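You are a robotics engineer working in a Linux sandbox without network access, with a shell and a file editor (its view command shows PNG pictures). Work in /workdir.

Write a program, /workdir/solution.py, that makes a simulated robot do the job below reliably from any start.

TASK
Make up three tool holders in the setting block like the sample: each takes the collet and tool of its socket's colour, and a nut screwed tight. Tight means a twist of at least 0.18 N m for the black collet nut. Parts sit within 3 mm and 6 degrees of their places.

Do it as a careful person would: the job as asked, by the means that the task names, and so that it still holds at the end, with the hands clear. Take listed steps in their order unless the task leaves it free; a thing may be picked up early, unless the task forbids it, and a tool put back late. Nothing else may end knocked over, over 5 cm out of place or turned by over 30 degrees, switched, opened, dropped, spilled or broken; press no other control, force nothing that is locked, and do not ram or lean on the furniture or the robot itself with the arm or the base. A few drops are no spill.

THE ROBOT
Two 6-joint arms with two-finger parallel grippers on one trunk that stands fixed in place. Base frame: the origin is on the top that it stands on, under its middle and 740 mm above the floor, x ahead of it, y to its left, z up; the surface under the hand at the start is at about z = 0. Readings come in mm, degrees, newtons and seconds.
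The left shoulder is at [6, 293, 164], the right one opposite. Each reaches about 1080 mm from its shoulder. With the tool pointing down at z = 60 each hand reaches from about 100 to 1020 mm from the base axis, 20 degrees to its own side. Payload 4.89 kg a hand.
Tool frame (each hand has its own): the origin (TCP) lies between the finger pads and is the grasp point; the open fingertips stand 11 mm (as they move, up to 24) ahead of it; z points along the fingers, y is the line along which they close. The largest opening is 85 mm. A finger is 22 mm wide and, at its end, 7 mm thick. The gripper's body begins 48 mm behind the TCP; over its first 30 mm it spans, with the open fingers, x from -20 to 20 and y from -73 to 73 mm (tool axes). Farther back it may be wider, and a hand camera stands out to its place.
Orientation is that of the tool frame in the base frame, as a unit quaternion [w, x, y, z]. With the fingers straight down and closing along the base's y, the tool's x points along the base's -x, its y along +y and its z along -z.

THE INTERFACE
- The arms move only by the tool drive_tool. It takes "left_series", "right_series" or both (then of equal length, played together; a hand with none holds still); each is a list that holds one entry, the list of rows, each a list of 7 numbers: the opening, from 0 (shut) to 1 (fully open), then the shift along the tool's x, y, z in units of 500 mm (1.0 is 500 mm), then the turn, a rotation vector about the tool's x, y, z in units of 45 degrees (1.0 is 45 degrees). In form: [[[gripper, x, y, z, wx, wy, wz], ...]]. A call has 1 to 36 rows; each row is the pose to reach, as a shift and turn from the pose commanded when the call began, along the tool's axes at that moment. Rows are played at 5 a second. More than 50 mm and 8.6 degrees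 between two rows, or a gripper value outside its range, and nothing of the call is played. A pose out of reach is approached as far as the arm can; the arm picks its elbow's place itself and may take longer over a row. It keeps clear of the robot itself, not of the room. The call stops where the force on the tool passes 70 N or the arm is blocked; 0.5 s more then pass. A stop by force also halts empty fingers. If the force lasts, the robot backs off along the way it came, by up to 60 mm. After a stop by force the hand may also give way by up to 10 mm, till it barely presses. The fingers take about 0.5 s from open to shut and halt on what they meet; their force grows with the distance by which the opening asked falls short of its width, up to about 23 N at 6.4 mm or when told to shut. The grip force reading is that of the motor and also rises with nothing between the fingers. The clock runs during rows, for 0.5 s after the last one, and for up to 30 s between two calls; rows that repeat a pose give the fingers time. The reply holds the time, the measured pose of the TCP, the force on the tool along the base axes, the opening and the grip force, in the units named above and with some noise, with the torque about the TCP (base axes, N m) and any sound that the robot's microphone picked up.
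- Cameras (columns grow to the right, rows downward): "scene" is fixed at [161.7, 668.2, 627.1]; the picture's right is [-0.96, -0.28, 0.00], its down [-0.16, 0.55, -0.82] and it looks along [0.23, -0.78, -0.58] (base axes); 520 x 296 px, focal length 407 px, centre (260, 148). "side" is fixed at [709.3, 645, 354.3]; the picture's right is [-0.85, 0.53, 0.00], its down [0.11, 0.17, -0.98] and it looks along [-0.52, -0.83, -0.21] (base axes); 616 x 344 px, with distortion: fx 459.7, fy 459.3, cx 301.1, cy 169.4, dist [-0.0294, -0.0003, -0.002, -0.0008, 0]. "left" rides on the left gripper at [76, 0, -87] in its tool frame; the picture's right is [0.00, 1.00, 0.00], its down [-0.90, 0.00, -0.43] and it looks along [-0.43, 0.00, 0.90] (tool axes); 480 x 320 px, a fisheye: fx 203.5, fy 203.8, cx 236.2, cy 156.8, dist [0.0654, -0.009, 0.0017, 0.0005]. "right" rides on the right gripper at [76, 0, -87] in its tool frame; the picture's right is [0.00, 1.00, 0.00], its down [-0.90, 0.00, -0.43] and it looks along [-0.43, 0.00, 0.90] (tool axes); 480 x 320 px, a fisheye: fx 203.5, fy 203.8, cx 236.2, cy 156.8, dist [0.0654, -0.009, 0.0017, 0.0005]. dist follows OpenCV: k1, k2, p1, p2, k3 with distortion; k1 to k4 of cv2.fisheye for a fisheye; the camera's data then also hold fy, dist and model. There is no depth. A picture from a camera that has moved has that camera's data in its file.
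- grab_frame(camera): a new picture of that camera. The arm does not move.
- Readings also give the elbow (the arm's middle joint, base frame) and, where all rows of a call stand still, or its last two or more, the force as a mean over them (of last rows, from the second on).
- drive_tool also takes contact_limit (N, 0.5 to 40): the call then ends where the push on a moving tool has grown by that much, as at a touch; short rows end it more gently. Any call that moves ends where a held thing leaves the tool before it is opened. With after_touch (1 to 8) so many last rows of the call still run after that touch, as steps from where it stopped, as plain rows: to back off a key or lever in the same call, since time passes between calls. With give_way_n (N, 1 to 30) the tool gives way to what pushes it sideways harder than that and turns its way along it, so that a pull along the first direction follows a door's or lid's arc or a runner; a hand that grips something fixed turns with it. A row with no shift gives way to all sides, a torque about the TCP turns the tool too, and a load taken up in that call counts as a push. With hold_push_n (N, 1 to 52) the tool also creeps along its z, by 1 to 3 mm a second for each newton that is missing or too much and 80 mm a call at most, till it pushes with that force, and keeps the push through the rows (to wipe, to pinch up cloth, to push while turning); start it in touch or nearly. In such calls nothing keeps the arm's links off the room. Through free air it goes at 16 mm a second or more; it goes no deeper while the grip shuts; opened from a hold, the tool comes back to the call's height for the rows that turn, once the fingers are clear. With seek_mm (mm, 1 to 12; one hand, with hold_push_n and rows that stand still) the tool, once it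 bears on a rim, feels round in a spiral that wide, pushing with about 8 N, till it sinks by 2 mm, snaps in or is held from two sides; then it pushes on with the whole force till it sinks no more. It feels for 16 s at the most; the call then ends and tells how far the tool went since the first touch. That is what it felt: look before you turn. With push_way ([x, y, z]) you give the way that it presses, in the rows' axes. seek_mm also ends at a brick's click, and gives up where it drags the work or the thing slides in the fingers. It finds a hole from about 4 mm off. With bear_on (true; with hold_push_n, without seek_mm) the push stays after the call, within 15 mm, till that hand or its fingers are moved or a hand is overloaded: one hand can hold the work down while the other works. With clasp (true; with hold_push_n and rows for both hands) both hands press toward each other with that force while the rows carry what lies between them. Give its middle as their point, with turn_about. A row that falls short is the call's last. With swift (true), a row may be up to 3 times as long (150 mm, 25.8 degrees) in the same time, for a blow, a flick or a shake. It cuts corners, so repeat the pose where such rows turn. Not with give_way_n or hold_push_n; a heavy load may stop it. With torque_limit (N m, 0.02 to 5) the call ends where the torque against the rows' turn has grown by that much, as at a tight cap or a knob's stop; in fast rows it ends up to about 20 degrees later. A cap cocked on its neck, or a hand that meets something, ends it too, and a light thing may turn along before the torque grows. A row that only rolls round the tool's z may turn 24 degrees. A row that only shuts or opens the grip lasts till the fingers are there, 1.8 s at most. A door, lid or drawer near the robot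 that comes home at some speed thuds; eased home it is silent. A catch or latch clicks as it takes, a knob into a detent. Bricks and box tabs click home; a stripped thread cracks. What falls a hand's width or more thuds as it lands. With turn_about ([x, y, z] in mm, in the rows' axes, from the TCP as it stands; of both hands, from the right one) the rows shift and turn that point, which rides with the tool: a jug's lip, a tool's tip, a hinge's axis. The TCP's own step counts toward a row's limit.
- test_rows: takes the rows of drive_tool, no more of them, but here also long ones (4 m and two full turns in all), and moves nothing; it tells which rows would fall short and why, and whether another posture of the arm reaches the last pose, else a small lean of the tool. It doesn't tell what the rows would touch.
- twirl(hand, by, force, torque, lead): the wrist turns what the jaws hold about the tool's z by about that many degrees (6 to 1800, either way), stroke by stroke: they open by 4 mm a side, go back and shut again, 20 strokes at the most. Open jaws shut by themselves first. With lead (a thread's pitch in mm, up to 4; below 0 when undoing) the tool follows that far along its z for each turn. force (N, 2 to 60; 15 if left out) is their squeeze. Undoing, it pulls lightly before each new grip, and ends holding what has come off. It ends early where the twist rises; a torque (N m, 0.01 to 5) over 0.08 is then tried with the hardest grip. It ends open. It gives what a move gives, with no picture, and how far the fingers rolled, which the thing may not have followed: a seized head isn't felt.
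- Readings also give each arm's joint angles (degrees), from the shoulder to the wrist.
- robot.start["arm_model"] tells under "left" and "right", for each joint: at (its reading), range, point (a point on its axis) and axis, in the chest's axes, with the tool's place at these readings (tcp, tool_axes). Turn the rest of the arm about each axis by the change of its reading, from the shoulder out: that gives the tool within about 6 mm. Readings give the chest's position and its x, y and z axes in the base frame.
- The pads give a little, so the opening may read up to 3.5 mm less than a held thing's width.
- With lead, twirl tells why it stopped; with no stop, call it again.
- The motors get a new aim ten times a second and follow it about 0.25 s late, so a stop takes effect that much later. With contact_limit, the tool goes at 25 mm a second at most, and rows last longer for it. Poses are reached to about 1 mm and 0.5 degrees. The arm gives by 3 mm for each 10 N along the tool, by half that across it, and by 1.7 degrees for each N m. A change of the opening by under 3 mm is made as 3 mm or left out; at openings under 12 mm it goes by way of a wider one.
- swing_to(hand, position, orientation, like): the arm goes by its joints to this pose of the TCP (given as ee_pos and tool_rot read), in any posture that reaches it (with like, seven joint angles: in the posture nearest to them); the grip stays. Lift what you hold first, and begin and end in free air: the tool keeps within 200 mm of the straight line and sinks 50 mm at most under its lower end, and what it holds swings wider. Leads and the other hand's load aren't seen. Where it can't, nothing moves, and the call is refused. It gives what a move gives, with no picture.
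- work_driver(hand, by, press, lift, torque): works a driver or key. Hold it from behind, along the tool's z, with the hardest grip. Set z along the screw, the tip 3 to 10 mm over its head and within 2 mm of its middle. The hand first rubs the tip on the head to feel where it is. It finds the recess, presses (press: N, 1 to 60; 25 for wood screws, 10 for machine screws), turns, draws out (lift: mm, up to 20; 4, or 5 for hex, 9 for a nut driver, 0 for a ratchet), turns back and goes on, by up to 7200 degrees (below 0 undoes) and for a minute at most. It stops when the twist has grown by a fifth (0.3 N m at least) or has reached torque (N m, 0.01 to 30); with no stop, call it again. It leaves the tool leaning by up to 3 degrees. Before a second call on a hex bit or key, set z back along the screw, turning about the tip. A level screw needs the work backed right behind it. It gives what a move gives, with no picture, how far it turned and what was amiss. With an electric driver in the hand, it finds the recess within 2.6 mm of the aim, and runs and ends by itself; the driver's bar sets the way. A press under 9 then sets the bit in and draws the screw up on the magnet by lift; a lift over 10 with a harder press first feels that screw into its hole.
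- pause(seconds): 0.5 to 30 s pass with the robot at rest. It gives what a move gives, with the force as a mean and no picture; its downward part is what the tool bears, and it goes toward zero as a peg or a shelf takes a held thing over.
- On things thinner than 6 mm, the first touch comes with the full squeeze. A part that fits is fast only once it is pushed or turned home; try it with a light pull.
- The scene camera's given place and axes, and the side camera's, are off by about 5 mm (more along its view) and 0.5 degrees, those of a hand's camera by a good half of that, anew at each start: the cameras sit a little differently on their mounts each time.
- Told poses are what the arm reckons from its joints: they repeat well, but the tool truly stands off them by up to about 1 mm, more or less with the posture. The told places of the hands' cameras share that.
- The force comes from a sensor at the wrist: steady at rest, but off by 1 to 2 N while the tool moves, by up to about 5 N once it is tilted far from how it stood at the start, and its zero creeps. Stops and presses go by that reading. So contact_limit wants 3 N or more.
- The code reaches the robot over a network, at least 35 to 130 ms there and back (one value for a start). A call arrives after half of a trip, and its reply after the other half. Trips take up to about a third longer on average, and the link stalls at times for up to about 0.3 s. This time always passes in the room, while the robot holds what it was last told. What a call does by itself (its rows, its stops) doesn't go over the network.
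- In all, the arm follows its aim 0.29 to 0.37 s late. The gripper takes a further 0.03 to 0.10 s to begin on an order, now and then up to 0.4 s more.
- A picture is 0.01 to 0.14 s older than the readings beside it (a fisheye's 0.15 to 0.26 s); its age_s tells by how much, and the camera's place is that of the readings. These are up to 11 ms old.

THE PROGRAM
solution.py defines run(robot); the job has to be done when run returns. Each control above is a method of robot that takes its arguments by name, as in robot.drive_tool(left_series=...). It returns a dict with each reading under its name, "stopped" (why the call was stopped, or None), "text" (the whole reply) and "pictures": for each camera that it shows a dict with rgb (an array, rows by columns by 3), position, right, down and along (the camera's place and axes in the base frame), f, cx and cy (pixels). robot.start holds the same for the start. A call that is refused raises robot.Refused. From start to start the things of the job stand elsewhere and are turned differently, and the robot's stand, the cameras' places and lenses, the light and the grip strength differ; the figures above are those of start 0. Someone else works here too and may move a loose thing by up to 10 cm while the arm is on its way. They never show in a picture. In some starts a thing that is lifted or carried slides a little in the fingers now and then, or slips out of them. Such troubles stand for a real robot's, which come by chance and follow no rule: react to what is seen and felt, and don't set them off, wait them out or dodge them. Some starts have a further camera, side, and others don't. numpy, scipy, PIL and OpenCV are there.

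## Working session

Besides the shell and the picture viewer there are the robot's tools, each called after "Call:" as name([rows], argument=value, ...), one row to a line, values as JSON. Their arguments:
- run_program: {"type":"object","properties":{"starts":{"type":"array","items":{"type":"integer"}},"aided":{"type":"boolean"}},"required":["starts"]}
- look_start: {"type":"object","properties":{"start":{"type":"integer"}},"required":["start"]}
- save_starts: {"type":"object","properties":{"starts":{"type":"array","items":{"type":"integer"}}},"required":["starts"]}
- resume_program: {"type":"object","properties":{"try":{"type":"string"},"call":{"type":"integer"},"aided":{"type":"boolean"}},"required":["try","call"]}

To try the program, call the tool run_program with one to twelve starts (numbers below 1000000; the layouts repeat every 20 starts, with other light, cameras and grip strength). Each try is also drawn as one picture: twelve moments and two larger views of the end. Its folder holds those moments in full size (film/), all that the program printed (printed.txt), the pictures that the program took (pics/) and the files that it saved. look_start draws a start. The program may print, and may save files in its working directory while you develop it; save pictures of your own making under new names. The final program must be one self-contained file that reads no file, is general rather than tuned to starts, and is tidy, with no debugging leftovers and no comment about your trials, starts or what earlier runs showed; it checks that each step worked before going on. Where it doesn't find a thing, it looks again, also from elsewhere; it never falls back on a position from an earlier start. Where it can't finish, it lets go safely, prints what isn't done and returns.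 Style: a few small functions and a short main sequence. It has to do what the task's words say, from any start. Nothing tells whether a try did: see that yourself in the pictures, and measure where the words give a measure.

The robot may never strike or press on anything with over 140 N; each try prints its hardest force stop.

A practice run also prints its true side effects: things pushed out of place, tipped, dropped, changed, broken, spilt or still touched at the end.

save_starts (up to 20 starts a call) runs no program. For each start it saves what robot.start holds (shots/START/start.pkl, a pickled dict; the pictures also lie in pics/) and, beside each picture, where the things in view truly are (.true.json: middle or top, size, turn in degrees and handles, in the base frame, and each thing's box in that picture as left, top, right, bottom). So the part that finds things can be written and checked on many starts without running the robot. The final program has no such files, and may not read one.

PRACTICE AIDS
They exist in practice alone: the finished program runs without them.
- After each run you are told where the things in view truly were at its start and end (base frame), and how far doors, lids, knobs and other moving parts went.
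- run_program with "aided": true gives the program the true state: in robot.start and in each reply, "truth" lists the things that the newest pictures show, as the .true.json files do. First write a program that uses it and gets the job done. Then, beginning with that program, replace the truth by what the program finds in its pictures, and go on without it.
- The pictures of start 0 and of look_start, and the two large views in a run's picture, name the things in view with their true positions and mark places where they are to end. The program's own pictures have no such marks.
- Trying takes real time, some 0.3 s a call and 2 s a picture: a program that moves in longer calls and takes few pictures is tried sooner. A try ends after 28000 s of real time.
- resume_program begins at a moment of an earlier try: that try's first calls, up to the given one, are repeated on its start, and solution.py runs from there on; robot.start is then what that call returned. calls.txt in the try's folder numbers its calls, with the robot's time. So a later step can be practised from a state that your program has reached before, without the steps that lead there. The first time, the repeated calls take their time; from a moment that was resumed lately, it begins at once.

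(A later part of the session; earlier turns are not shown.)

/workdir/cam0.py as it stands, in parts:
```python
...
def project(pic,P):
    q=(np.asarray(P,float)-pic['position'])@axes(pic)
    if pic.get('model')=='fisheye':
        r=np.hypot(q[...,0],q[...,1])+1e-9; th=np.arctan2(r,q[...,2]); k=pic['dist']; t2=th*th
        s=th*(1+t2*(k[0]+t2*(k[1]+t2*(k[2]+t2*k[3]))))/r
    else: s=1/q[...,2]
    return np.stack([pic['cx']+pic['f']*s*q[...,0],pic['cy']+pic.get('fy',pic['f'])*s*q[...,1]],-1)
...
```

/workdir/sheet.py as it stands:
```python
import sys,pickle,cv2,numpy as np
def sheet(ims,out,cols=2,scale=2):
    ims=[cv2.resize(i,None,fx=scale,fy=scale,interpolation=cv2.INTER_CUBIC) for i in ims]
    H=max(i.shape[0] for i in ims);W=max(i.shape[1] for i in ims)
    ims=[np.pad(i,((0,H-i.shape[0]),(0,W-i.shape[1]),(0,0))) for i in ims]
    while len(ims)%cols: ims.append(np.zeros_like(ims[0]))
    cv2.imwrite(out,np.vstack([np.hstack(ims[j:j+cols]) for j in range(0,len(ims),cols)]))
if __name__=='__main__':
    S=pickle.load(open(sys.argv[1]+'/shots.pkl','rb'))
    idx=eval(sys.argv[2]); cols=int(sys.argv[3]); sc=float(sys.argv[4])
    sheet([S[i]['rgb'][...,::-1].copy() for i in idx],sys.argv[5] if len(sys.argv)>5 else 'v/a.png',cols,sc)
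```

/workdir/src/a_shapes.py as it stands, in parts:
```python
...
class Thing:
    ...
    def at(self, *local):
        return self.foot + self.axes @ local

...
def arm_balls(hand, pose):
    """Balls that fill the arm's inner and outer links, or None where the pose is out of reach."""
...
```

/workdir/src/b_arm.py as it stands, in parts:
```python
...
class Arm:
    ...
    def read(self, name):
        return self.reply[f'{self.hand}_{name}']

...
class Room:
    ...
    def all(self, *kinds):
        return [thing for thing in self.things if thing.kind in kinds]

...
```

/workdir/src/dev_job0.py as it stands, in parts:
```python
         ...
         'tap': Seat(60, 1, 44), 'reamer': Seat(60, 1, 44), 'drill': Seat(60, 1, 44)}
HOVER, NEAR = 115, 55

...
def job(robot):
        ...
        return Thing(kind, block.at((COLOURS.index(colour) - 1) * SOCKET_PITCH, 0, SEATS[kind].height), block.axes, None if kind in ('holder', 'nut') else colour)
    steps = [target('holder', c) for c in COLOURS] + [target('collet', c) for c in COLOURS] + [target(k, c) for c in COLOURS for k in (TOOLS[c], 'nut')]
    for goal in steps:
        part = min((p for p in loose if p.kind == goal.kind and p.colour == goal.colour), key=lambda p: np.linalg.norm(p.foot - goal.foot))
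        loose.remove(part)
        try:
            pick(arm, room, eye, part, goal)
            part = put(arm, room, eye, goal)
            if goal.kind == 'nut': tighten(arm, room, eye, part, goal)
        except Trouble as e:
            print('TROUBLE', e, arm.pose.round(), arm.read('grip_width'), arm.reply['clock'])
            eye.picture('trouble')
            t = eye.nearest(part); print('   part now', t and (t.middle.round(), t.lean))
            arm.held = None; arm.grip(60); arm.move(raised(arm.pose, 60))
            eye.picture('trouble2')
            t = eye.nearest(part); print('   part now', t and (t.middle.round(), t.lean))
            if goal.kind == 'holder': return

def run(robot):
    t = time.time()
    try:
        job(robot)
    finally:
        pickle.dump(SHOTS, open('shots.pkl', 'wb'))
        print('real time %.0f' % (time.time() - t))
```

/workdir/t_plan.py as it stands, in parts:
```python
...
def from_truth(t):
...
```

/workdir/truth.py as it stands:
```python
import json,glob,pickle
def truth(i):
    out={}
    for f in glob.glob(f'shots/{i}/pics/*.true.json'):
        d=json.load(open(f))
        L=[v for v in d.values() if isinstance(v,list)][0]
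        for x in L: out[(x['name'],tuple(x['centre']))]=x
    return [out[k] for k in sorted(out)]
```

Call:
run_program(starts=[5], aided=true)

```text
start 5: the program ran to its end; ended at 603 s after 400 calls; force stops 0; side effects: none; picture: runs/013_start5/film.png
truly, at the start (base frame, mm): tool holder middle [496.0, 16.0, 37.0], turned -14.0 degrees; red collet middle [384.0, -80.0, 17.0], turned -35.0 degrees; red-banded drill middle [401.0, -422.0, 48.0], turned -101.0 degrees; tool holder middle [219.0, 214.0, 37.0], turned 155.0 degrees; blue collet middle [343.0, -206.0, 17.0], turned -147.0 degrees; blue-banded reamer middle [391.0, -471.0, 45.0], turned -101.0 degrees; tool holder middle [241.0, -142.0, 37.0], turned 19.0 degrees; yellow collet middle [549.0, -347.0, 17.0], turned -163.0 degrees; yellow-banded tap middle [410.0, -373.0, 42.0], turned -101.0 degrees; black collet nut middle [553.0, 103.0, 12.0], turned -6.0 degrees; black collet nut middle [132.0, -265.0, 12.0], turned 69.0 degrees; black collet nut middle [451.0, -107.0, 12.0], turned -159.0 degrees; lid middle [660.0, 370.0, 153.0], turned -90.0 degrees; finished sample chuck middle [570.0, -130.0, 82.0], turned -90.0 degrees; penetrating oil can middle [660.0, 370.0, 81.0], turned -90.0 degrees; holder rack middle [330.0, 140.0, 20.0], turned -90.0 degrees
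truly, at the end (base frame, mm): tool holder middle [300.0, -130.0, 45.0], turned -92.0 degrees; red collet middle [300.0, -58.0, 77.0], turned -19.0 degrees; red-banded drill middle [300.0, -58.0, 104.0], turned -45.0 degrees; tool holder middle [300.0, -58.0, 45.0], turned 88.0 degrees; blue collet middle [300.0, -131.0, 77.0], turned -136.0 degrees; blue-banded reamer middle [300.0, -131.0, 101.0], turned -46.0 degrees; tool holder middle [300.0, -202.0, 45.0], turned 88.0 degrees; yellow collet middle [300.0, -202.0, 77.0], turned -135.0 degrees; yellow-banded tap middle [300.0, -202.0, 98.0], turned -73.0 degrees; black collet nut middle [300.0, -58.0, 86.0], turned 62.0 degrees; black collet nut middle [300.0, -130.0, 86.0], turned 115.0 degrees; black collet nut middle [300.0, -202.0, 86.0], turned -110.0 degrees; holder rack middle [330.0, 140.0, 20.0], turned -90.0 degrees; finished sample chuck middle [570.0, -130.0, 82.0], turned -90.0 degrees; tool stand middle [376.0, -417.0, 11.0], turned -101.0 degrees
 [ 0.1 -0.4  0.2] lean 0.0 w 37.3
   put nut yaw 345 tilt 0 False short -0.3 stopped in row 17 (right hand): the force on the tool changed by as much as was asked; the commanded pose now lies on the row's line, as far along as the tool got [-0.9, -1.3, -1.4]
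   now [0.  0.  0.5] yaw -158 lean 0
   twirl 121s 336.5 [ 3.006e+02 -2.017e+02  1.036e+02 -1.301e+02 -1.000e-01] fingers rolled: 1030.0 | strokes: 7
  MOVED tight nut [ 300. -202.   90.] -> [ 300. -202.   86.] lean 0 hand [ 301. -202.  189. -130.   -0.]
   now [ 0.   0.  -3.5]
pick reamer blue [ 391. -471.    4.] [210, 0, 0] 28 t 338.6
   width 9.7
   gripped reamer shift [ 0.1 -0.1 -0. ] lean 0.0 w 9.7
   lifted reamer shift [ 0.3 -0.6  0.4] lean 0.0 w 9.7
   above reamer shift [ 0.2  0.  -0.4] lean 0.0 w 9.7
   put reamer yaw 270 tilt -0 True short 1.9 None [-0.3, -0.6, -0.2]
   now [0. 0. 0.] yaw -42 lean 0
pick nut None [ 132. -265.    0.] [300, -30, 0] 56 t 364.3
   width 36.8
   gripped nut shift [ 0.4 -0.9 -0.2] lean 0.0 w 36.8
   lifted nut shift [ 0.4 -0.1  0.8] lean 0.0 w 36.8
   above nut shift [-0.4 -0.2 -0.1] lean 0.0 w 36.8
   put nut yaw 285 tilt -30 True short 0.3 None [-0.1, 0.2, -0.1]
   now [0.  0.  0.5] yaw 56 lean 0
   twirl 108s 468.6 [ 300.2 -130.6  106.4 -120.5    0. ] fingers rolled: 1020.0 | strokes: 7
  MOVED tight nut [ 300. -130.   90.] -> [ 300. -130.   86.] lean 0 hand [ 300. -131.  191. -121.    0.]
   now [ 0.   0.  -3.5]
pick drill red [ 401. -422.    4.] [180, 0, 0] 30 t 470.7
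   width 11.5
   gripped drill shift [ 0. -1.  0.] lean 0.0 w 11.5
   lifted drill shift [-0.2  0.5  0.6] lean 0.0 w 11.5
   above drill shift [ 0.6 -0.5 -0. ] lean 0.0 w 11.5
   put drill yaw 240 tilt 0 True short 0.8 None [0.5, -0.4, -0.3]
   now [0. 0. 0.] yaw -42 lean 0
pick nut None [553. 103.   0.] [240, 0, 0] 56 t 497.9
   width 37.3
   gripped nut shift [ 0.5 -1.4  0. ] lean 0.0 w 37.3
   lifted nut shift [-0.3  0.9  0.7] lean 0.0 w 37.3
   above nut shift [ 0.1 -0.5  0. ] lean 0.0 w 37.3
   put nut yaw 240 tilt 0 False short 0.1 stopped in row 17 (right hand): the force on the tool changed by as much as was asked; the commanded pose now lies on the row's line, as far along as the tool got [-0.6, -1.8, 0.9]
   now [0.  0.  0.5] yaw -7 lean 0
   twirl 72s 601.0 [ 3.007e+02 -5.820e+01  1.052e+02 -1.100e+02  3.000e-01] fingers rolled: 1010.0 | strokes: 7
  MOVED tight nut [300. -58.  90.] -> [300. -58.  86.] lean 0 hand [ 301.  -58.  190. -110.    0.]
   now [ 0.   0.  -3.5]
real time 956
```

```bash
cd /workdir && head -60 runs/013_start5/printed.txt | cut -c1-150
```

```text
things ['block', 'can', 'collet', 'collet', 'collet', 'drill', 'holder', 'holder', 'holder', 'nut', 'nut', 'nut', 'rack', 'reamer', 'sample', 'stand',
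pick holder None [ 241. -142.    0.] [15, 0, 0] 46 t 45.7
   width 28.1
   gripped holder shift [0.1 0.  0. ] lean 1.0 w 28.1
   lifted holder shift [ 0.4 -0.2  0.2] lean 0.0 w 28.1
   above holder shift [-0.8  0.7 -0.4] lean 0.0 w 28.1
   put holder yaw 86 tilt 0 True short 1.2 None [-0.3, -0.5, -3.9]
   now [0. 0. 0.] yaw 91 lean 0
pick holder None [496.  16.   0.] [105, 0, 0] 46 t 72.5
   width 28.1
   gripped holder shift [ 0.7  1.2 -0. ] lean 0.0 w 28.1
   lifted holder shift [-0.1 -0.8 -0.1] lean 0.0 w 28.1
   above holder shift [ 0.9 -0.1  0.1] lean 0.0 w 28.1
   put holder yaw 389 tilt 0 True short 1.1 None [0.6, 0.3, -3.7]
   now [0. 0. 0.] yaw -89 lean 0
pick holder None [219. 214.   0.] [60, 0, 0] 46 t 102.5
   width 28.1
   gripped holder shift [-0.4  1.4  0. ] lean 0.0 w 28.1
   lifted holder shift [-0.5 -0.3  0.2] lean 0.0 w 28.1
   above holder shift [ 0.9 -0.9  0.1] lean 1.0 w 28.1
   put holder yaw -5 tilt 0 False short 3.9 stopped in row 11 (right hand): the force on the tool changed by as much as was asked; the commanded pose 
   now [0. 0. 0.] yaw 90 lean 0
pick collet yellow [ 549. -347.    0.] [315, 0, 0] 40 t 131.9
   width 22.1
   gripped collet shift [-0.   1.4  0. ] lean 0.0 w 22.1
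   lifted collet shift [-0.1 -0.6  0.9] lean 0.0 w 22.1
   above collet shift [-0.1  0.4 -0.9] lean 0.0 w 22.1
   put collet yaw 345 tilt 0 True short 5.7 None [-0.4, -0.3, -0.2]
   now [0.  0.  0.5] yaw -132 lean 0
pick collet blue [ 343. -206.    0.] [0, 0, -5] 40 t 160.1
   width 22.1
   gripped collet shift [0. 0. 0.] lean 0.0 w 22.1
   lifted collet shift [0.2 0.  0.1] lean 0.0 w 22.1
   above collet shift [-0.3  0.6  0.6] lean 0.0 w 22.1
   put collet yaw 15 tilt -0 True short 6.0 None [0.8, 0.2, -0.8]
   now [0.  0.  0.5] yaw -133 lean 0
pick collet red [384. -80.   0.] [15, 0, 0] 40 t 184.7
   width 21.6
   gripped collet shift [-0.3  1.   0. ] lean 0.0 w 21.6
   lifted collet shift [0.3 0.4 0.3] lean 0.0 w 21.6
   above collet shift [-0.9 -0.2 -0.4] lean 0.0 w 21.6
   put collet yaw 30 tilt -0 True short 6.5 None [0.5, 0.5, 0.1]
   now [0.  0.  0.5] yaw -16 lean 0
pick tap yellow [ 410. -373.    4.] [315, 0, 0] 26 t 209.1
   width 8.1
   gripped tap shift [0.1 0.1 0. ] lean 0.0 w 8.1
   lifted tap shift [-0.2 -0.   0.3] lean 0.0 w 8.1
   above tap shift [ 0.4  0.2 -0.7] lean 0.0 w 8.1
   put tap yaw 345 tilt 1 True short 0.9 None [0.9, -0.6, -0.3]
   now [1. 0. 0.] yaw -70 lean 0
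pick nut None [ 451. -107.    0.] [345, 0, 0] 56 t 236.3
   width 37.3
   gripped nut shift [0. 0. 0.] lean 0.0 w 37.3
   lifted nut shift [-0.1  0.4  1.1] lean 0.0 w 37.3
   above nut shift [ 0.1 -0.4  0.2] lean 0.0 w 37.3
   put nut yaw 345 tilt 0 False short -0.3 stopped in row 17 (right hand): the force on the tool changed by as much as was asked; the commanded pose n
   now [0.  0.  0.5] yaw -158 lean 0
   twirl 121s 336.5 [ 3.006e+02 -2.017e+02  1.036e+02 -1.301e+02 -1.000e-01] fingers rolled: 1030.0 | strokes: 7
  MOVED tight nut [ 300. -202.   90.] -> [ 300. -202.   86.] lean 0 hand [ 301. -202.  189. -130.   -0.]
   now [ 0.   0.  -3.5]
```

View /workdir/runs/013_start5/film.png

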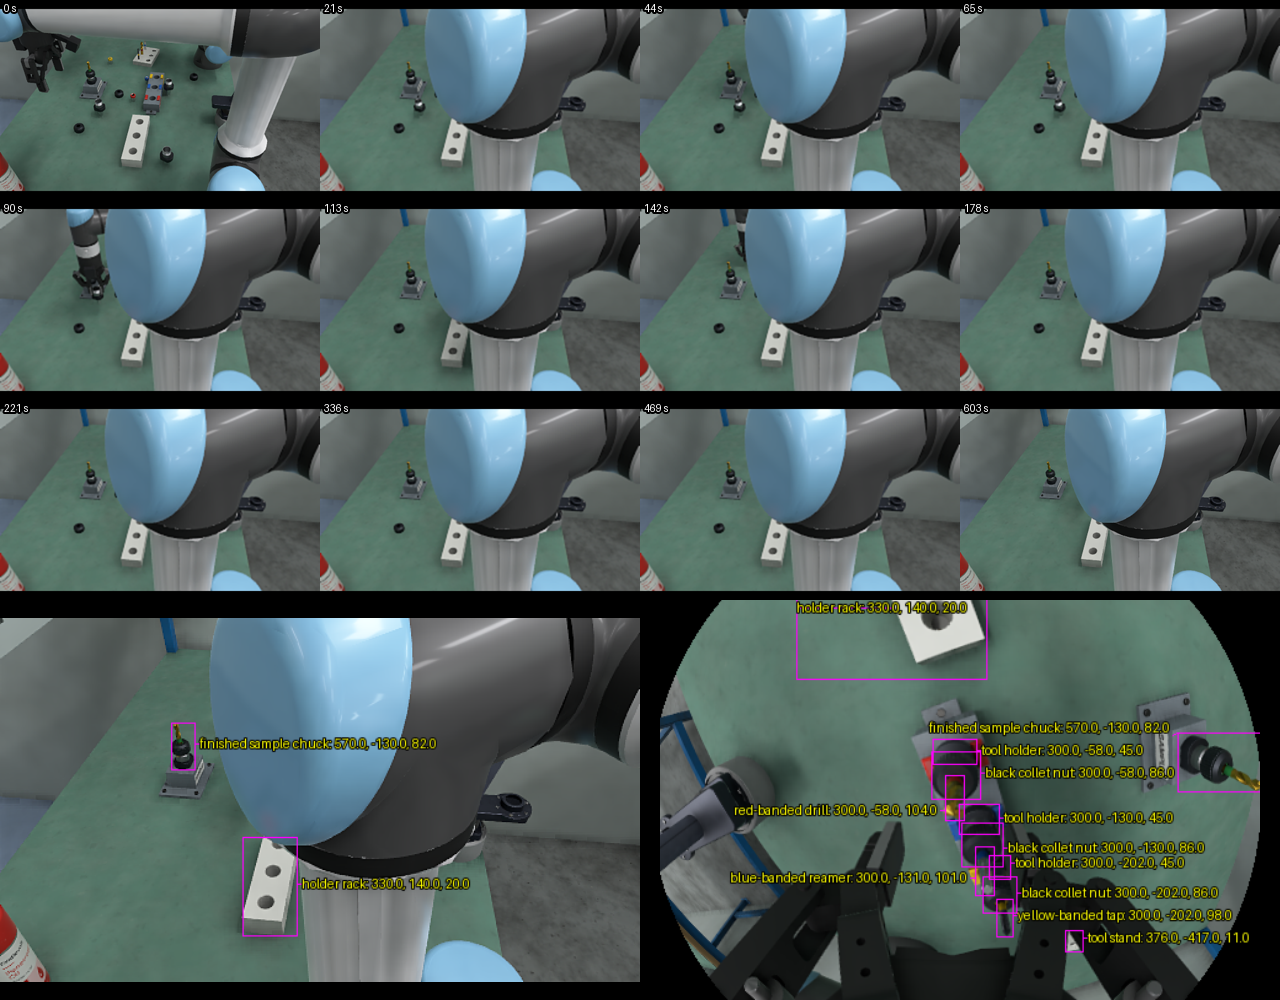

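```bash
cd /workdir/src && sed -i "s/if goal.kind == 'nut': tighten/if goal.kind == 'nut' and TWIRL: tighten/; s/^HOVER, NEAR = 115, 55/HOVER, NEAR = 115, 55\nTWIRL = False/" dev_job0.py && python3 - <<'EOF'
s=open('dev_job0.py').read()
s=s.replace("""def run(robot):
    t = time.time()
""","""def run(robot):
    import sys
    t = time.time()
    out, sys.stdout = sys.stdout, open('log.txt', 'w', buffering=1)
""").replace("""        print('real time""","""        sys.stdout = out
        print(''.join(l[:170].rstrip() + '\\n' for l in open('log.txt') if 'MOVED' in l or 'TROUBLE' in l or 'part now' in l))
        print('real time""")
open('dev_job0.py','w').write(s)
EOF
cat a_shapes.py b_arm.py dev_eye0.py dev_job0.py > ../solution.py; cd ..; python3 mock.py 1 | tail -3
```

```text
real time 7
134 211.90000000000018
```

Call:
run_program(starts=[101,102,103,104], aided=true)

```text
start 101: the program crashed; ended at 198 s after 185 calls; force stops 0; side effects: none; picture: runs/014_start101/film.png
truly, at the start (base frame, mm): tool holder middle [342.0, 381.0, 37.0], turned 148.0 degrees; red collet middle [56.0, -284.0, 17.0], turned 79.0 degrees; red-banded drill middle [272.0, -228.0, 48.0], turned -106.0 degrees; tool holder middle [268.0, 194.0, 37.0], turned -83.0 degrees; blue collet middle [129.0, -84.0, 17.0], turned 179.0 degrees; blue-banded reamer middle [259.0, -276.0, 45.0], turned -106.0 degrees; tool holder middle [346.0, 80.0, 37.0], turned 46.0 degrees; yellow collet middle [440.0, -126.0, 17.0], turned 142.0 degrees; yellow-banded tap middle [286.0, -180.0, 42.0], turned -106.0 degrees; black collet nut middle [337.0, 279.0, 12.0], turned -82.0 degrees; black collet nut middle [151.0, 296.0, 12.0], turned 132.0 degrees; black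 collet nut middle [312.0, -16.0, 12.0], turned 21.0 degrees; lid middle [560.0, 570.0, 153.0], turned -90.0 degrees; penetrating oil can middle [560.0, 570.0, 81.0], turned -90.0 degrees; finished sample chuck middle [470.0, 70.0, 82.0], turned -90.0 degrees; holder rack middle [230.0, 340.0, 20.0], turned -90.0 degrees
truly, at the end (base frame, mm): tool holder middle [200.0, 142.0, 45.0], turned 90.0 degrees; red collet middle [56.0, -284.0, 17.0], turned 79.0 degrees; red-banded drill middle [272.0, -228.0, 48.0], turned -106.0 degrees; tool holder middle [200.0, 70.0, 45.0], turned -89.0 degrees; blue collet middle [129.0, -85.0, 17.0], turned 176.0 degrees; blue-banded reamer middle [259.0, -276.0, 45.0], turned -106.0 degrees; tool holder middle [200.0, -2.0, 45.0], turned 91.0 degrees; yellow collet middle [200.0, -2.0, 77.0], turned 175.0 degrees; yellow-banded tap middle [286.0, -180.0, 42.0], turned -106.0 degrees; black collet nut middle [337.0, 279.0, 12.0], turned -82.0 degrees; black collet nut middle [151.0, 296.0, 12.0], turned 132.0 degrees; black collet nut middle [312.0, -16.0, 12.0], turned 21.0 degrees; tool stand middle [248.0, -221.0, 11.0], turned -106.0 degrees; finished sample chuck middle [470.0, 70.0, 82.0], turned -90.0 degrees
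TROUBLE there is no clear way [133. -86. 105. -30.  15.] 22.1 179.6
   part now (array([129., -84.,  76.]), np.float64(0.0))
   part now (array([129., -85.,  17.]), np.float64(0.0))
TROUBLE no grasp [133. -86. 165. -30.  15.] 60.1 185.0
   part now (array([  56., -284.,   17.]), np.float64(0.0))
   part now (array([  56., -284.,   17.]), np.float64(0.0))
TROUBLE no grasp [133. -86. 225. -30.  15.] 60.1 191.2
   part now (array([ 286., -180.,   42.]), np.float64(0.0))

real time 228
Traceback (most recent call last):
  File "solution.py", line 554, in job
    pick(arm, room, eye, part, goal)
    ~~~~^^^^^^^^^^^^^^^^^^^^^^^^^^^^
  File "solution.py", line 480, in pick
    raise Trouble('no grasp')
<run_path>.Trouble: no grasp

During handling of the above exception, another exception occurred:

Traceback (most recent call last):
  File "solution.py", line 572, in run
    job(robot)
    ~~~^^^^^^^
  File "solution.py", line 561, in job
    arm.held = None; arm.grip(60); arm.move(raised(arm.pose, 60))
                                   ~~~~~~~~^^^^^^^^^^^^^^^^^^^^^^
  File "solution.py", line 261, in move
    raise Trouble(self.reply['stopped'] or 'the arm fell short')
<run_path>.Trouble: stopped in row 2 (right hand): the arm was blocked (forearm on something outside); the commanded pose is now the measured one

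start 102: the program ran to its end; ended at 388 s after 375 calls; force stops 0; side effects: none; picture: runs/014_start102/film.png
truly, at the start (base frame, mm): tool holder middle [154.0, 144.0, 37.0], turned 75.0 degrees; red collet middle [524.0, -354.0, 17.0], turned 36.0 degrees; red-banded drill middle [371.0, -412.0, 48.0], turned -93.0 degrees; tool holder middle [320.0, 9.0, 37.0], turned 58.0 degrees; blue collet middle [458.0, -76.0, 17.0], turned 136.0 degrees; blue-banded reamer middle [368.0, -462.0, 45.0], turned -93.0 degrees; tool holder middle [244.0, -50.0, 37.0], turned -46.0 degrees; yellow collet middle [368.0, -256.0, 17.0], turned -159.0 degrees; yellow-banded tap middle [374.0, -362.0, 42.0], turned -93.0 degrees; black collet nut middle [437.0, -226.0, 12.0], turned -162.0 degrees; black collet nut middle [408.0, 142.0, 12.0], turned -163.0 degrees; black collet nut middle [131.0, -306.0, 12.0], turned 94.0 degrees; finished sample chuck middle [570.0, -130.0, 82.0], turned -90.0 degrees; lid middle [660.0, 370.0, 153.0], turned -90.0 degrees; tool stand middle [346.0, -410.0, 11.0], turned -93.0 degrees; holder rack middle [330.0, 140.0, 20.0], turned -90.0 degrees
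truly, at the end (base frame, mm): tool holder middle [300.0, -58.0, 45.0], turned 90.0 degrees; red collet middle [300.0, -58.0, 77.0], turned 83.0 degrees; red-banded drill middle [300.0, -58.0, 104.0], turned -32.0 degrees; tool holder middle [300.0, -130.0, 45.0], turned 90.0 degrees; blue collet middle [301.0, -130.0, 77.0], turned 120.0 degrees; blue-banded reamer middle [301.0, -130.0, 101.0], turned -35.0 degrees; tool holder middle [300.0, -202.0, 45.0], turned -89.0 degrees; yellow collet middle [300.0, -201.0, 77.0], turned -149.0 degrees; yellow-banded tap middle [300.0, -201.0, 98.0], turned 9.0 degrees; black collet nut middle [300.0, -202.0, 90.0], turned -149.0 degrees; black collet nut middle [413.0, 53.0, 12.0], turned -146.0 degrees; black collet nut middle [300.0, -130.0, 90.0], turned 92.0 degrees; holder rack middle [330.0, 140.0, 20.0], turned -90.0 degrees; finished sample chuck middle [570.0, -130.0, 82.0], turned -90.0 degrees
  MOVED placed nut [300. -58.  90.] -> [ 300. -130.   90.] lean 0 hand [296. 103. 337.  60.  -0.]

real time 431

start 103: the program ran to its end; ended at 392 s after 379 calls; force stops 0; side effects: none; picture: runs/014_start103/film.png
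truly, at the start (base frame, mm): tool holder middle [442.0, 190.0, 37.0], turned 129.0 degrees; red collet middle [254.0, -222.0, 17.0], turned -53.0 degrees; red-banded drill middle [303.0, -425.0, 48.0], turned -76.0 degrees; tool holder middle [526.0, 9.0, 37.0], turned 145.0 degrees; blue collet middle [398.0, -229.0, 17.0], turned 178.0 degrees; blue-banded reamer middle [315.0, -474.0, 45.0], turned -76.0 degrees; tool holder middle [410.0, -146.0, 37.0], turned -122.0 degrees; yellow collet middle [392.0, -306.0, 17.0], turned -48.0 degrees; yellow-banded tap middle [290.0, -377.0, 42.0], turned -76.0 degrees; black collet nut middle [446.0, -31.0, 12.0], turned 167.0 degrees; black collet nut middle [486.0, -229.0, 12.0], turned 180.0 degrees; black collet nut middle [502.0, 84.0, 12.0], turned -76.0 degrees; lid middle [660.0, 370.0, 153.0], turned -90.0 degrees; penetrating oil can middle [660.0, 370.0, 81.0], turned -90.0 degrees; finished sample chuck middle [570.0, -130.0, 82.0], turned -90.0 degrees; holder rack middle [330.0, 140.0, 20.0], turned -90.0 degrees
truly, at the end (base frame, mm): tool holder middle [300.0, -58.0, 45.0], turned 90.0 degrees; red collet middle [299.0, -58.0, 77.0], turned -31.0 degrees; red-banded drill middle [299.0, -58.0, 104.0], turned -1.0 degrees; tool holder middle [300.0, -130.0, 45.0], turned 90.0 degrees; blue collet middle [300.0, -130.0, 77.0], turned -165.0 degrees; blue-banded reamer middle [299.0, -130.0, 101.0], turned -1.0 degrees; tool holder middle [300.0, -202.0, 45.0], turned -90.0 degrees; yellow collet middle [300.0, -202.0, 77.0], turned -35.0 degrees; yellow-banded tap middle [300.0, -202.0, 98.0], turned -32.0 degrees; black collet nut middle [300.0, -130.0, 90.0], turned 167.0 degrees; black collet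 nut middle [300.0, -202.0, 90.0], turned 167.0 degrees; black collet nut middle [300.0, -58.0, 90.0], turned -76.0 degrees; holder rack middle [330.0, 140.0, 20.0], turned -90.0 degrees; finished sample chuck middle [570.0, -130.0, 82.0], turned -90.0 degrees; tool stand middle [278.0, -431.0, 11.0], turned -76.0 degrees
  MOVED near nut [ 486. -229.   12.] -> [ 422. -183.   12.] lean 0 hand [ 486. -229.   85.  -15.    0.]

real time 454

start 104: the program ran to its end; ended at 414 s after 374 calls; force stops 0; side effects: none; picture: runs/014_start104/film.png
truly, at the start (base frame, mm): tool holder middle [326.0, 207.0, 37.0], turned -60.0 degrees; red collet middle [361.0, -426.0, 17.0], turned -28.0 degrees; red-banded drill middle [303.0, -416.0, 48.0], turned -89.0 degrees; tool holder middle [76.0, -118.0, 37.0], turned 146.0 degrees; blue collet middle [181.0, -198.0, 17.0], turned 150.0 degrees; blue-banded reamer middle [304.0, -466.0, 45.0], turned -89.0 degrees; tool holder middle [354.0, 55.0, 37.0], turned -169.0 degrees; yellow collet middle [225.0, -529.0, 17.0], turned 22.0 degrees; yellow-banded tap middle [303.0, -366.0, 42.0], turned -89.0 degrees; black collet nut middle [398.0, -170.0, 12.0], turned 34.0 degrees; black collet nut middle [381.0, -287.0, 12.0], turned -161.0 degrees; black collet nut middle [310.0, -210.0, 12.0], turned 109.0 degrees; lid middle [610.0, 320.0, 153.0], turned -90.0 degrees; penetrating oil can middle [610.0, 320.0, 81.0], turned -90.0 degrees; finished sample chuck middle [520.0, -180.0, 82.0], turned -90.0 degrees; holder rack middle [280.0, 90.0, 20.0], turned -90.0 degrees
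truly, at the end (base frame, mm): tool holder middle [250.0, -108.0, 45.0], turned -90.0 degrees; red collet middle [249.0, -108.0, 77.0], turned 30.0 degrees; red-banded drill middle [249.0, -108.0, 104.0], turned -15.0 degrees; tool holder middle [250.0, -252.0, 45.0], turned 91.0 degrees; blue collet middle [250.0, -180.0, 77.0], turned 150.0 degrees; blue-banded reamer middle [250.0, -180.0, 101.0], turned -14.0 degrees; tool holder middle [250.0, -180.0, 45.0], turned 90.0 degrees; yellow collet middle [250.0, -252.0, 77.0], turned 92.0 degrees; yellow-banded tap middle [250.0, -251.0, 98.0], turned -60.0 degrees; black collet nut middle [250.0, -180.0, 90.0], turned 50.0 degrees; black collet nut middle [250.0, -108.0, 90.0], turned -133.0 degrees; black collet nut middle [250.0, -252.0, 90.0], turned 109.0 degrees; holder rack middle [280.0, 90.0, 20.0], turned -90.0 degrees; finished sample chuck middle [520.0, -180.0, 82.0], turned -90.0 degrees; tool stand middle [278.0, -416.0, 11.0], turned -89.0 degrees

real time 463
```

```bash
cd /workdir && tail -8 runs/014_start102/log.txt | cut -c1-250; tail -22 runs/014_start102/calls.txt; echo; tail -12 runs/014_start101/log.txt | cut -c1-200; for r in 102 103 104; do echo $r; grep -h "shift" runs/014_start$r/log.txt | awk -F'[][]' '{n=split($2,a," "); m=0; for(i=1;i<=n;i++){if(a[i]>m)m=a[i]; if(-a[i]>m)m=-a[i]}; if(m>1.6)print}'; grep -h "put" runs/014_start$r/log.txt | cut -c1-48 | tr '\n' ';'; done
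```

```text
pick nut None [408. 142.   0.] [60, 0, 0] 56 t 357.1
   width 0.0
   gripped nut shift [ 74.5 -49.   -0.1] lean 0.0 w 0.0
   lifted nut shift [-0.4  0.1 60.3] lean 0.0 w 0.0
   above nut shift [ 63.1 -36.6  83.5] lean 0.0 w 0.0
   put nut yaw 60 tilt -0 True short -0.4 None [-0.9, 0.1, -0.2]
  MOVED placed nut [300. -58.  90.] -> [ 300. -130.   90.] lean 0 hand [296. 103. 337.  60.  -0.]
   now [  0.  -72.    0.5] yaw 92 lean 0
354 363.3 s pause
355 363.4 s grab_frame
356 366.3 s drive_tool
357 368.1 s drive_tool
358 369.1 s pause
359 369.1 s grab_frame
360 370.6 s drive_tool
361 371.7 s pause
362 371.7 s grab_frame
363 371.8 s test_rows
364 373.5 s drive_tool
365 375.0 s drive_tool
366 375.9 s drive_tool
367 377.0 s pause
368 377.0 s grab_frame
369 378.7 s drive_tool
370 380.1 s drive_tool
371 384.1 s drive_tool
372 385.6 s drive_tool
373 386.8 s drive_tool
374 387.8 s pause
375 387.8 s grab_frame

pick collet blue [129. -84.   0.] [330, 15, 0] 40 t 165.0
   width 22.1
   gripped collet shift [0. 0. 0.] lean 0.0 w 22.1
   lifted collet shift [-0.2 -0.3  0.5] lean 0.0 w 22.1
TROUBLE there is no clear way [133. -86. 105. -30.  15.] 22.1 179.6
   part now (array([129., -84.,  76.]), np.float64(0.0))
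   part now (array([129., -85.,  17.]), np.float64(0.0))
TROUBLE no grasp [133. -86. 165. -30.  15.] 60.1 185.0
   part now (array([  56., -284.,   17.]), np.float64(0.0))
   part now (array([  56., -284.,   17.]), np.float64(0.0))
TROUBLE no grasp [133. -86. 225. -30.  15.] 60.1 191.2
   part now (array([ 286., -180.,   42.]), np.float64(0.0))
102
   gripped nut shift [ 74.5 -49.   -0.1] lean 0.0 w 0.0
   lifted nut shift [-0.4  0.1 60.3] lean 0.0 w 0.0
   above nut shift [ 63.1 -36.6  83.5] lean 0.0 w 0.0
   put holder yaw 331 tilt -0 True short 0.9 Non;   put holder yaw 32 tilt 0 True short 1.3 None ;   put holder yaw 91 tilt 0 True short 1.9 None ;   put collet yaw 75 tilt -0 True short 5.9 None;   put collet yaw 75 tilt 0 True short 6.4 None ;   put collet yaw 75 tilt 0 True short 6.0 None ;   put tap yaw 135 tilt -0 True short 1.1 None [;   put nut yaw 135 tilt -0 False short 0.1 stopp;   put reamer yaw 150 tilt 0 True short 1.3 None;   put nut yaw 75 tilt 30 False short 0.1 stoppe;   put drill yaw 75 tilt 0 True short 1.3 None [;   put nut yaw 60 tilt -0 True short -0.4 None [;103
   put holder yaw 392 tilt -0 True short 0.8 Non;   put holder yaw -11 tilt -0 True short 1.6 Non;   put holder yaw -40 tilt 0 True short 1.4 None;   put collet yaw 300 tilt 0 True short 6.2 None;   put collet yaw 300 tilt -0 True short 6.3 Non;   put collet yaw 15 tilt 0 True short 5.5 None ;   put tap yaw 0 tilt 0 True short 0.6 None [0.4;   put nut yaw 0 tilt 0 False short 0.5 stopped ;   put reamer yaw 15 tilt -0 True short 1.2 None;   put nut yaw 15 tilt -0 False short 0.5 stoppe;   put drill yaw 30 tilt -0 True short 0.9 None ;   put nut yaw 30 tilt -0 False short 0.2 stoppe;104
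   put holder yaw -11 tilt -0 True short 1.3 Non;   put holder yaw -71 tilt 0 True short 1.1 None;   put holder yaw 285 tilt -0 True short 0.7 Non;   put collet yaw 255 tilt -15 True short 6.3 No;   put collet yaw 300 tilt -15 True short 6.3 No;   put collet yaw 285 tilt -0 True short 6.6 Non;   put tap yaw 255 tilt 0 True short 1.3 None [0;   put nut yaw 0 tilt 0 True short -0.0 None [-0;   put reamer yaw 15 tilt -0 True short 1.3 None;   put nut yaw 15 tilt -0 False short 0.6 stoppe;   put drill yaw 30 tilt 0 True short 1.6 None [;   put nut yaw 30 tilt 0 True short 0.5 None [0.;
```

View /workdir/runs/014_start101/film.png

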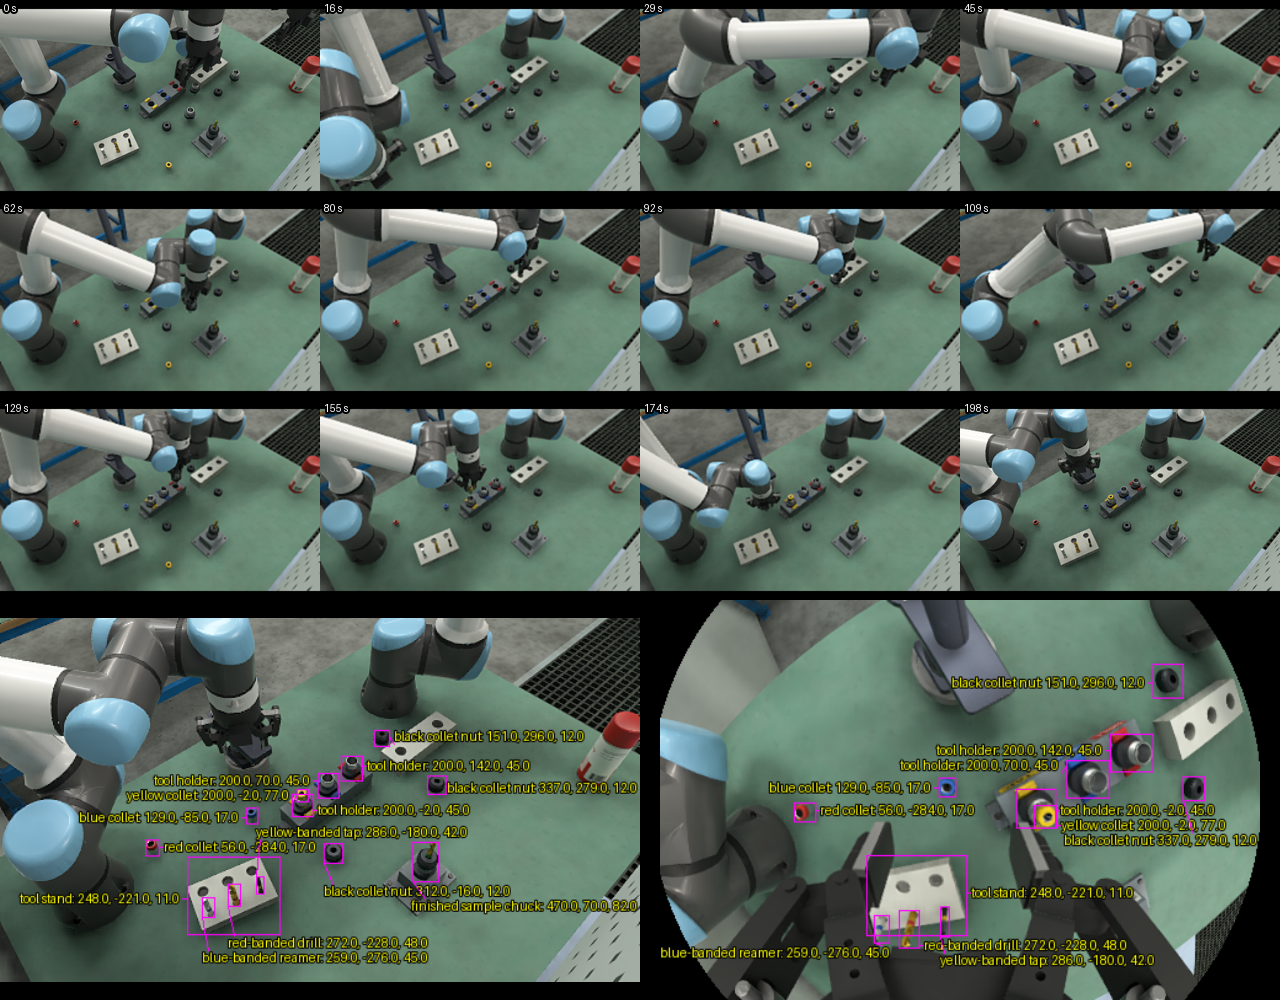

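```bash
cd /workdir && cat > t1.py <<'EOF'
exec(open('t_plan.py').read().split("if __name__")[0])
for z in (105,165,225,245,265,285):
    b=np.vstack(arm_balls('right',np.array([133,-86,z,-30,15.]))); print(z,(b[:,1]-b[:,3]).min())
from cam0 import *
ims=[]
for i in (0,8,16):
    s=pickle.load(open(f'shots/{i}/start.pkl','rb'))
    for t in truth(i):
        if t['tilt']>10:
            th=from_truth(t); print(t)
            for c in('right','left'):
                pic=s['pictures'][c]; uv=project(pic,[th.foot,th.at(0,0,th.length)]); 
                if (uv>0).all() and (uv[:,0]<480).all() and (uv[:,1]<200).all():
                    im=cv2.resize(pic['rgb'][...,::-1],None,fx=6,fy=6,interpolation=cv2.INTER_CUBIC); u=((uv+.5)*6).astype(int)
                    cv2.circle(im,tuple(u[0]),4,(0,0,255),-1); cv2.circle(im,tuple(u[1]),4,(255,0,255),-1)
                    m=u.mean(0).astype(int); ims.append(np.pad(im,((200,200),(200,200),(0,0)))[m[1]:m[1]+400,m[0]:m[0]+400])
from sheet import sheet
sheet(ims,'v/a.png',3,1)
EOF
python3 t1.py
```

```text
105 -538.8079555716799
165 -566.7713791310061
225 -581.526379151424
245 -584.2414532676626
265 -586.048034138027
285 -587.0342235696638
{'name': 'tool holder', 'centre': [424.0, 32.0, 21.0], 'size': [44.0, 36.0, 74.0], 'yaw': 42.0, 'tilt': 67, 'foot_top_z': [-19.0, 62.0], 'box': [204, 13, 232, 54]}
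{'name': 'tool holder', 'centre': [376.0, -261.0, 21.0], 'size': [44.0, 36.0, 74.0], 'yaw': -121.0, 'tilt': 67, 'foot_top_z': [-19.0, 61.0], 'box': [35, 21, 67, 66]}
{'name': 'yellow collet', 'centre': [407.0, -76.0, 10.0], 'size': [22.0, 22.0, 33.0], 'yaw': -130.0, 'tilt': 83, 'foot_top_z': [-5.0, 25.0]}
```

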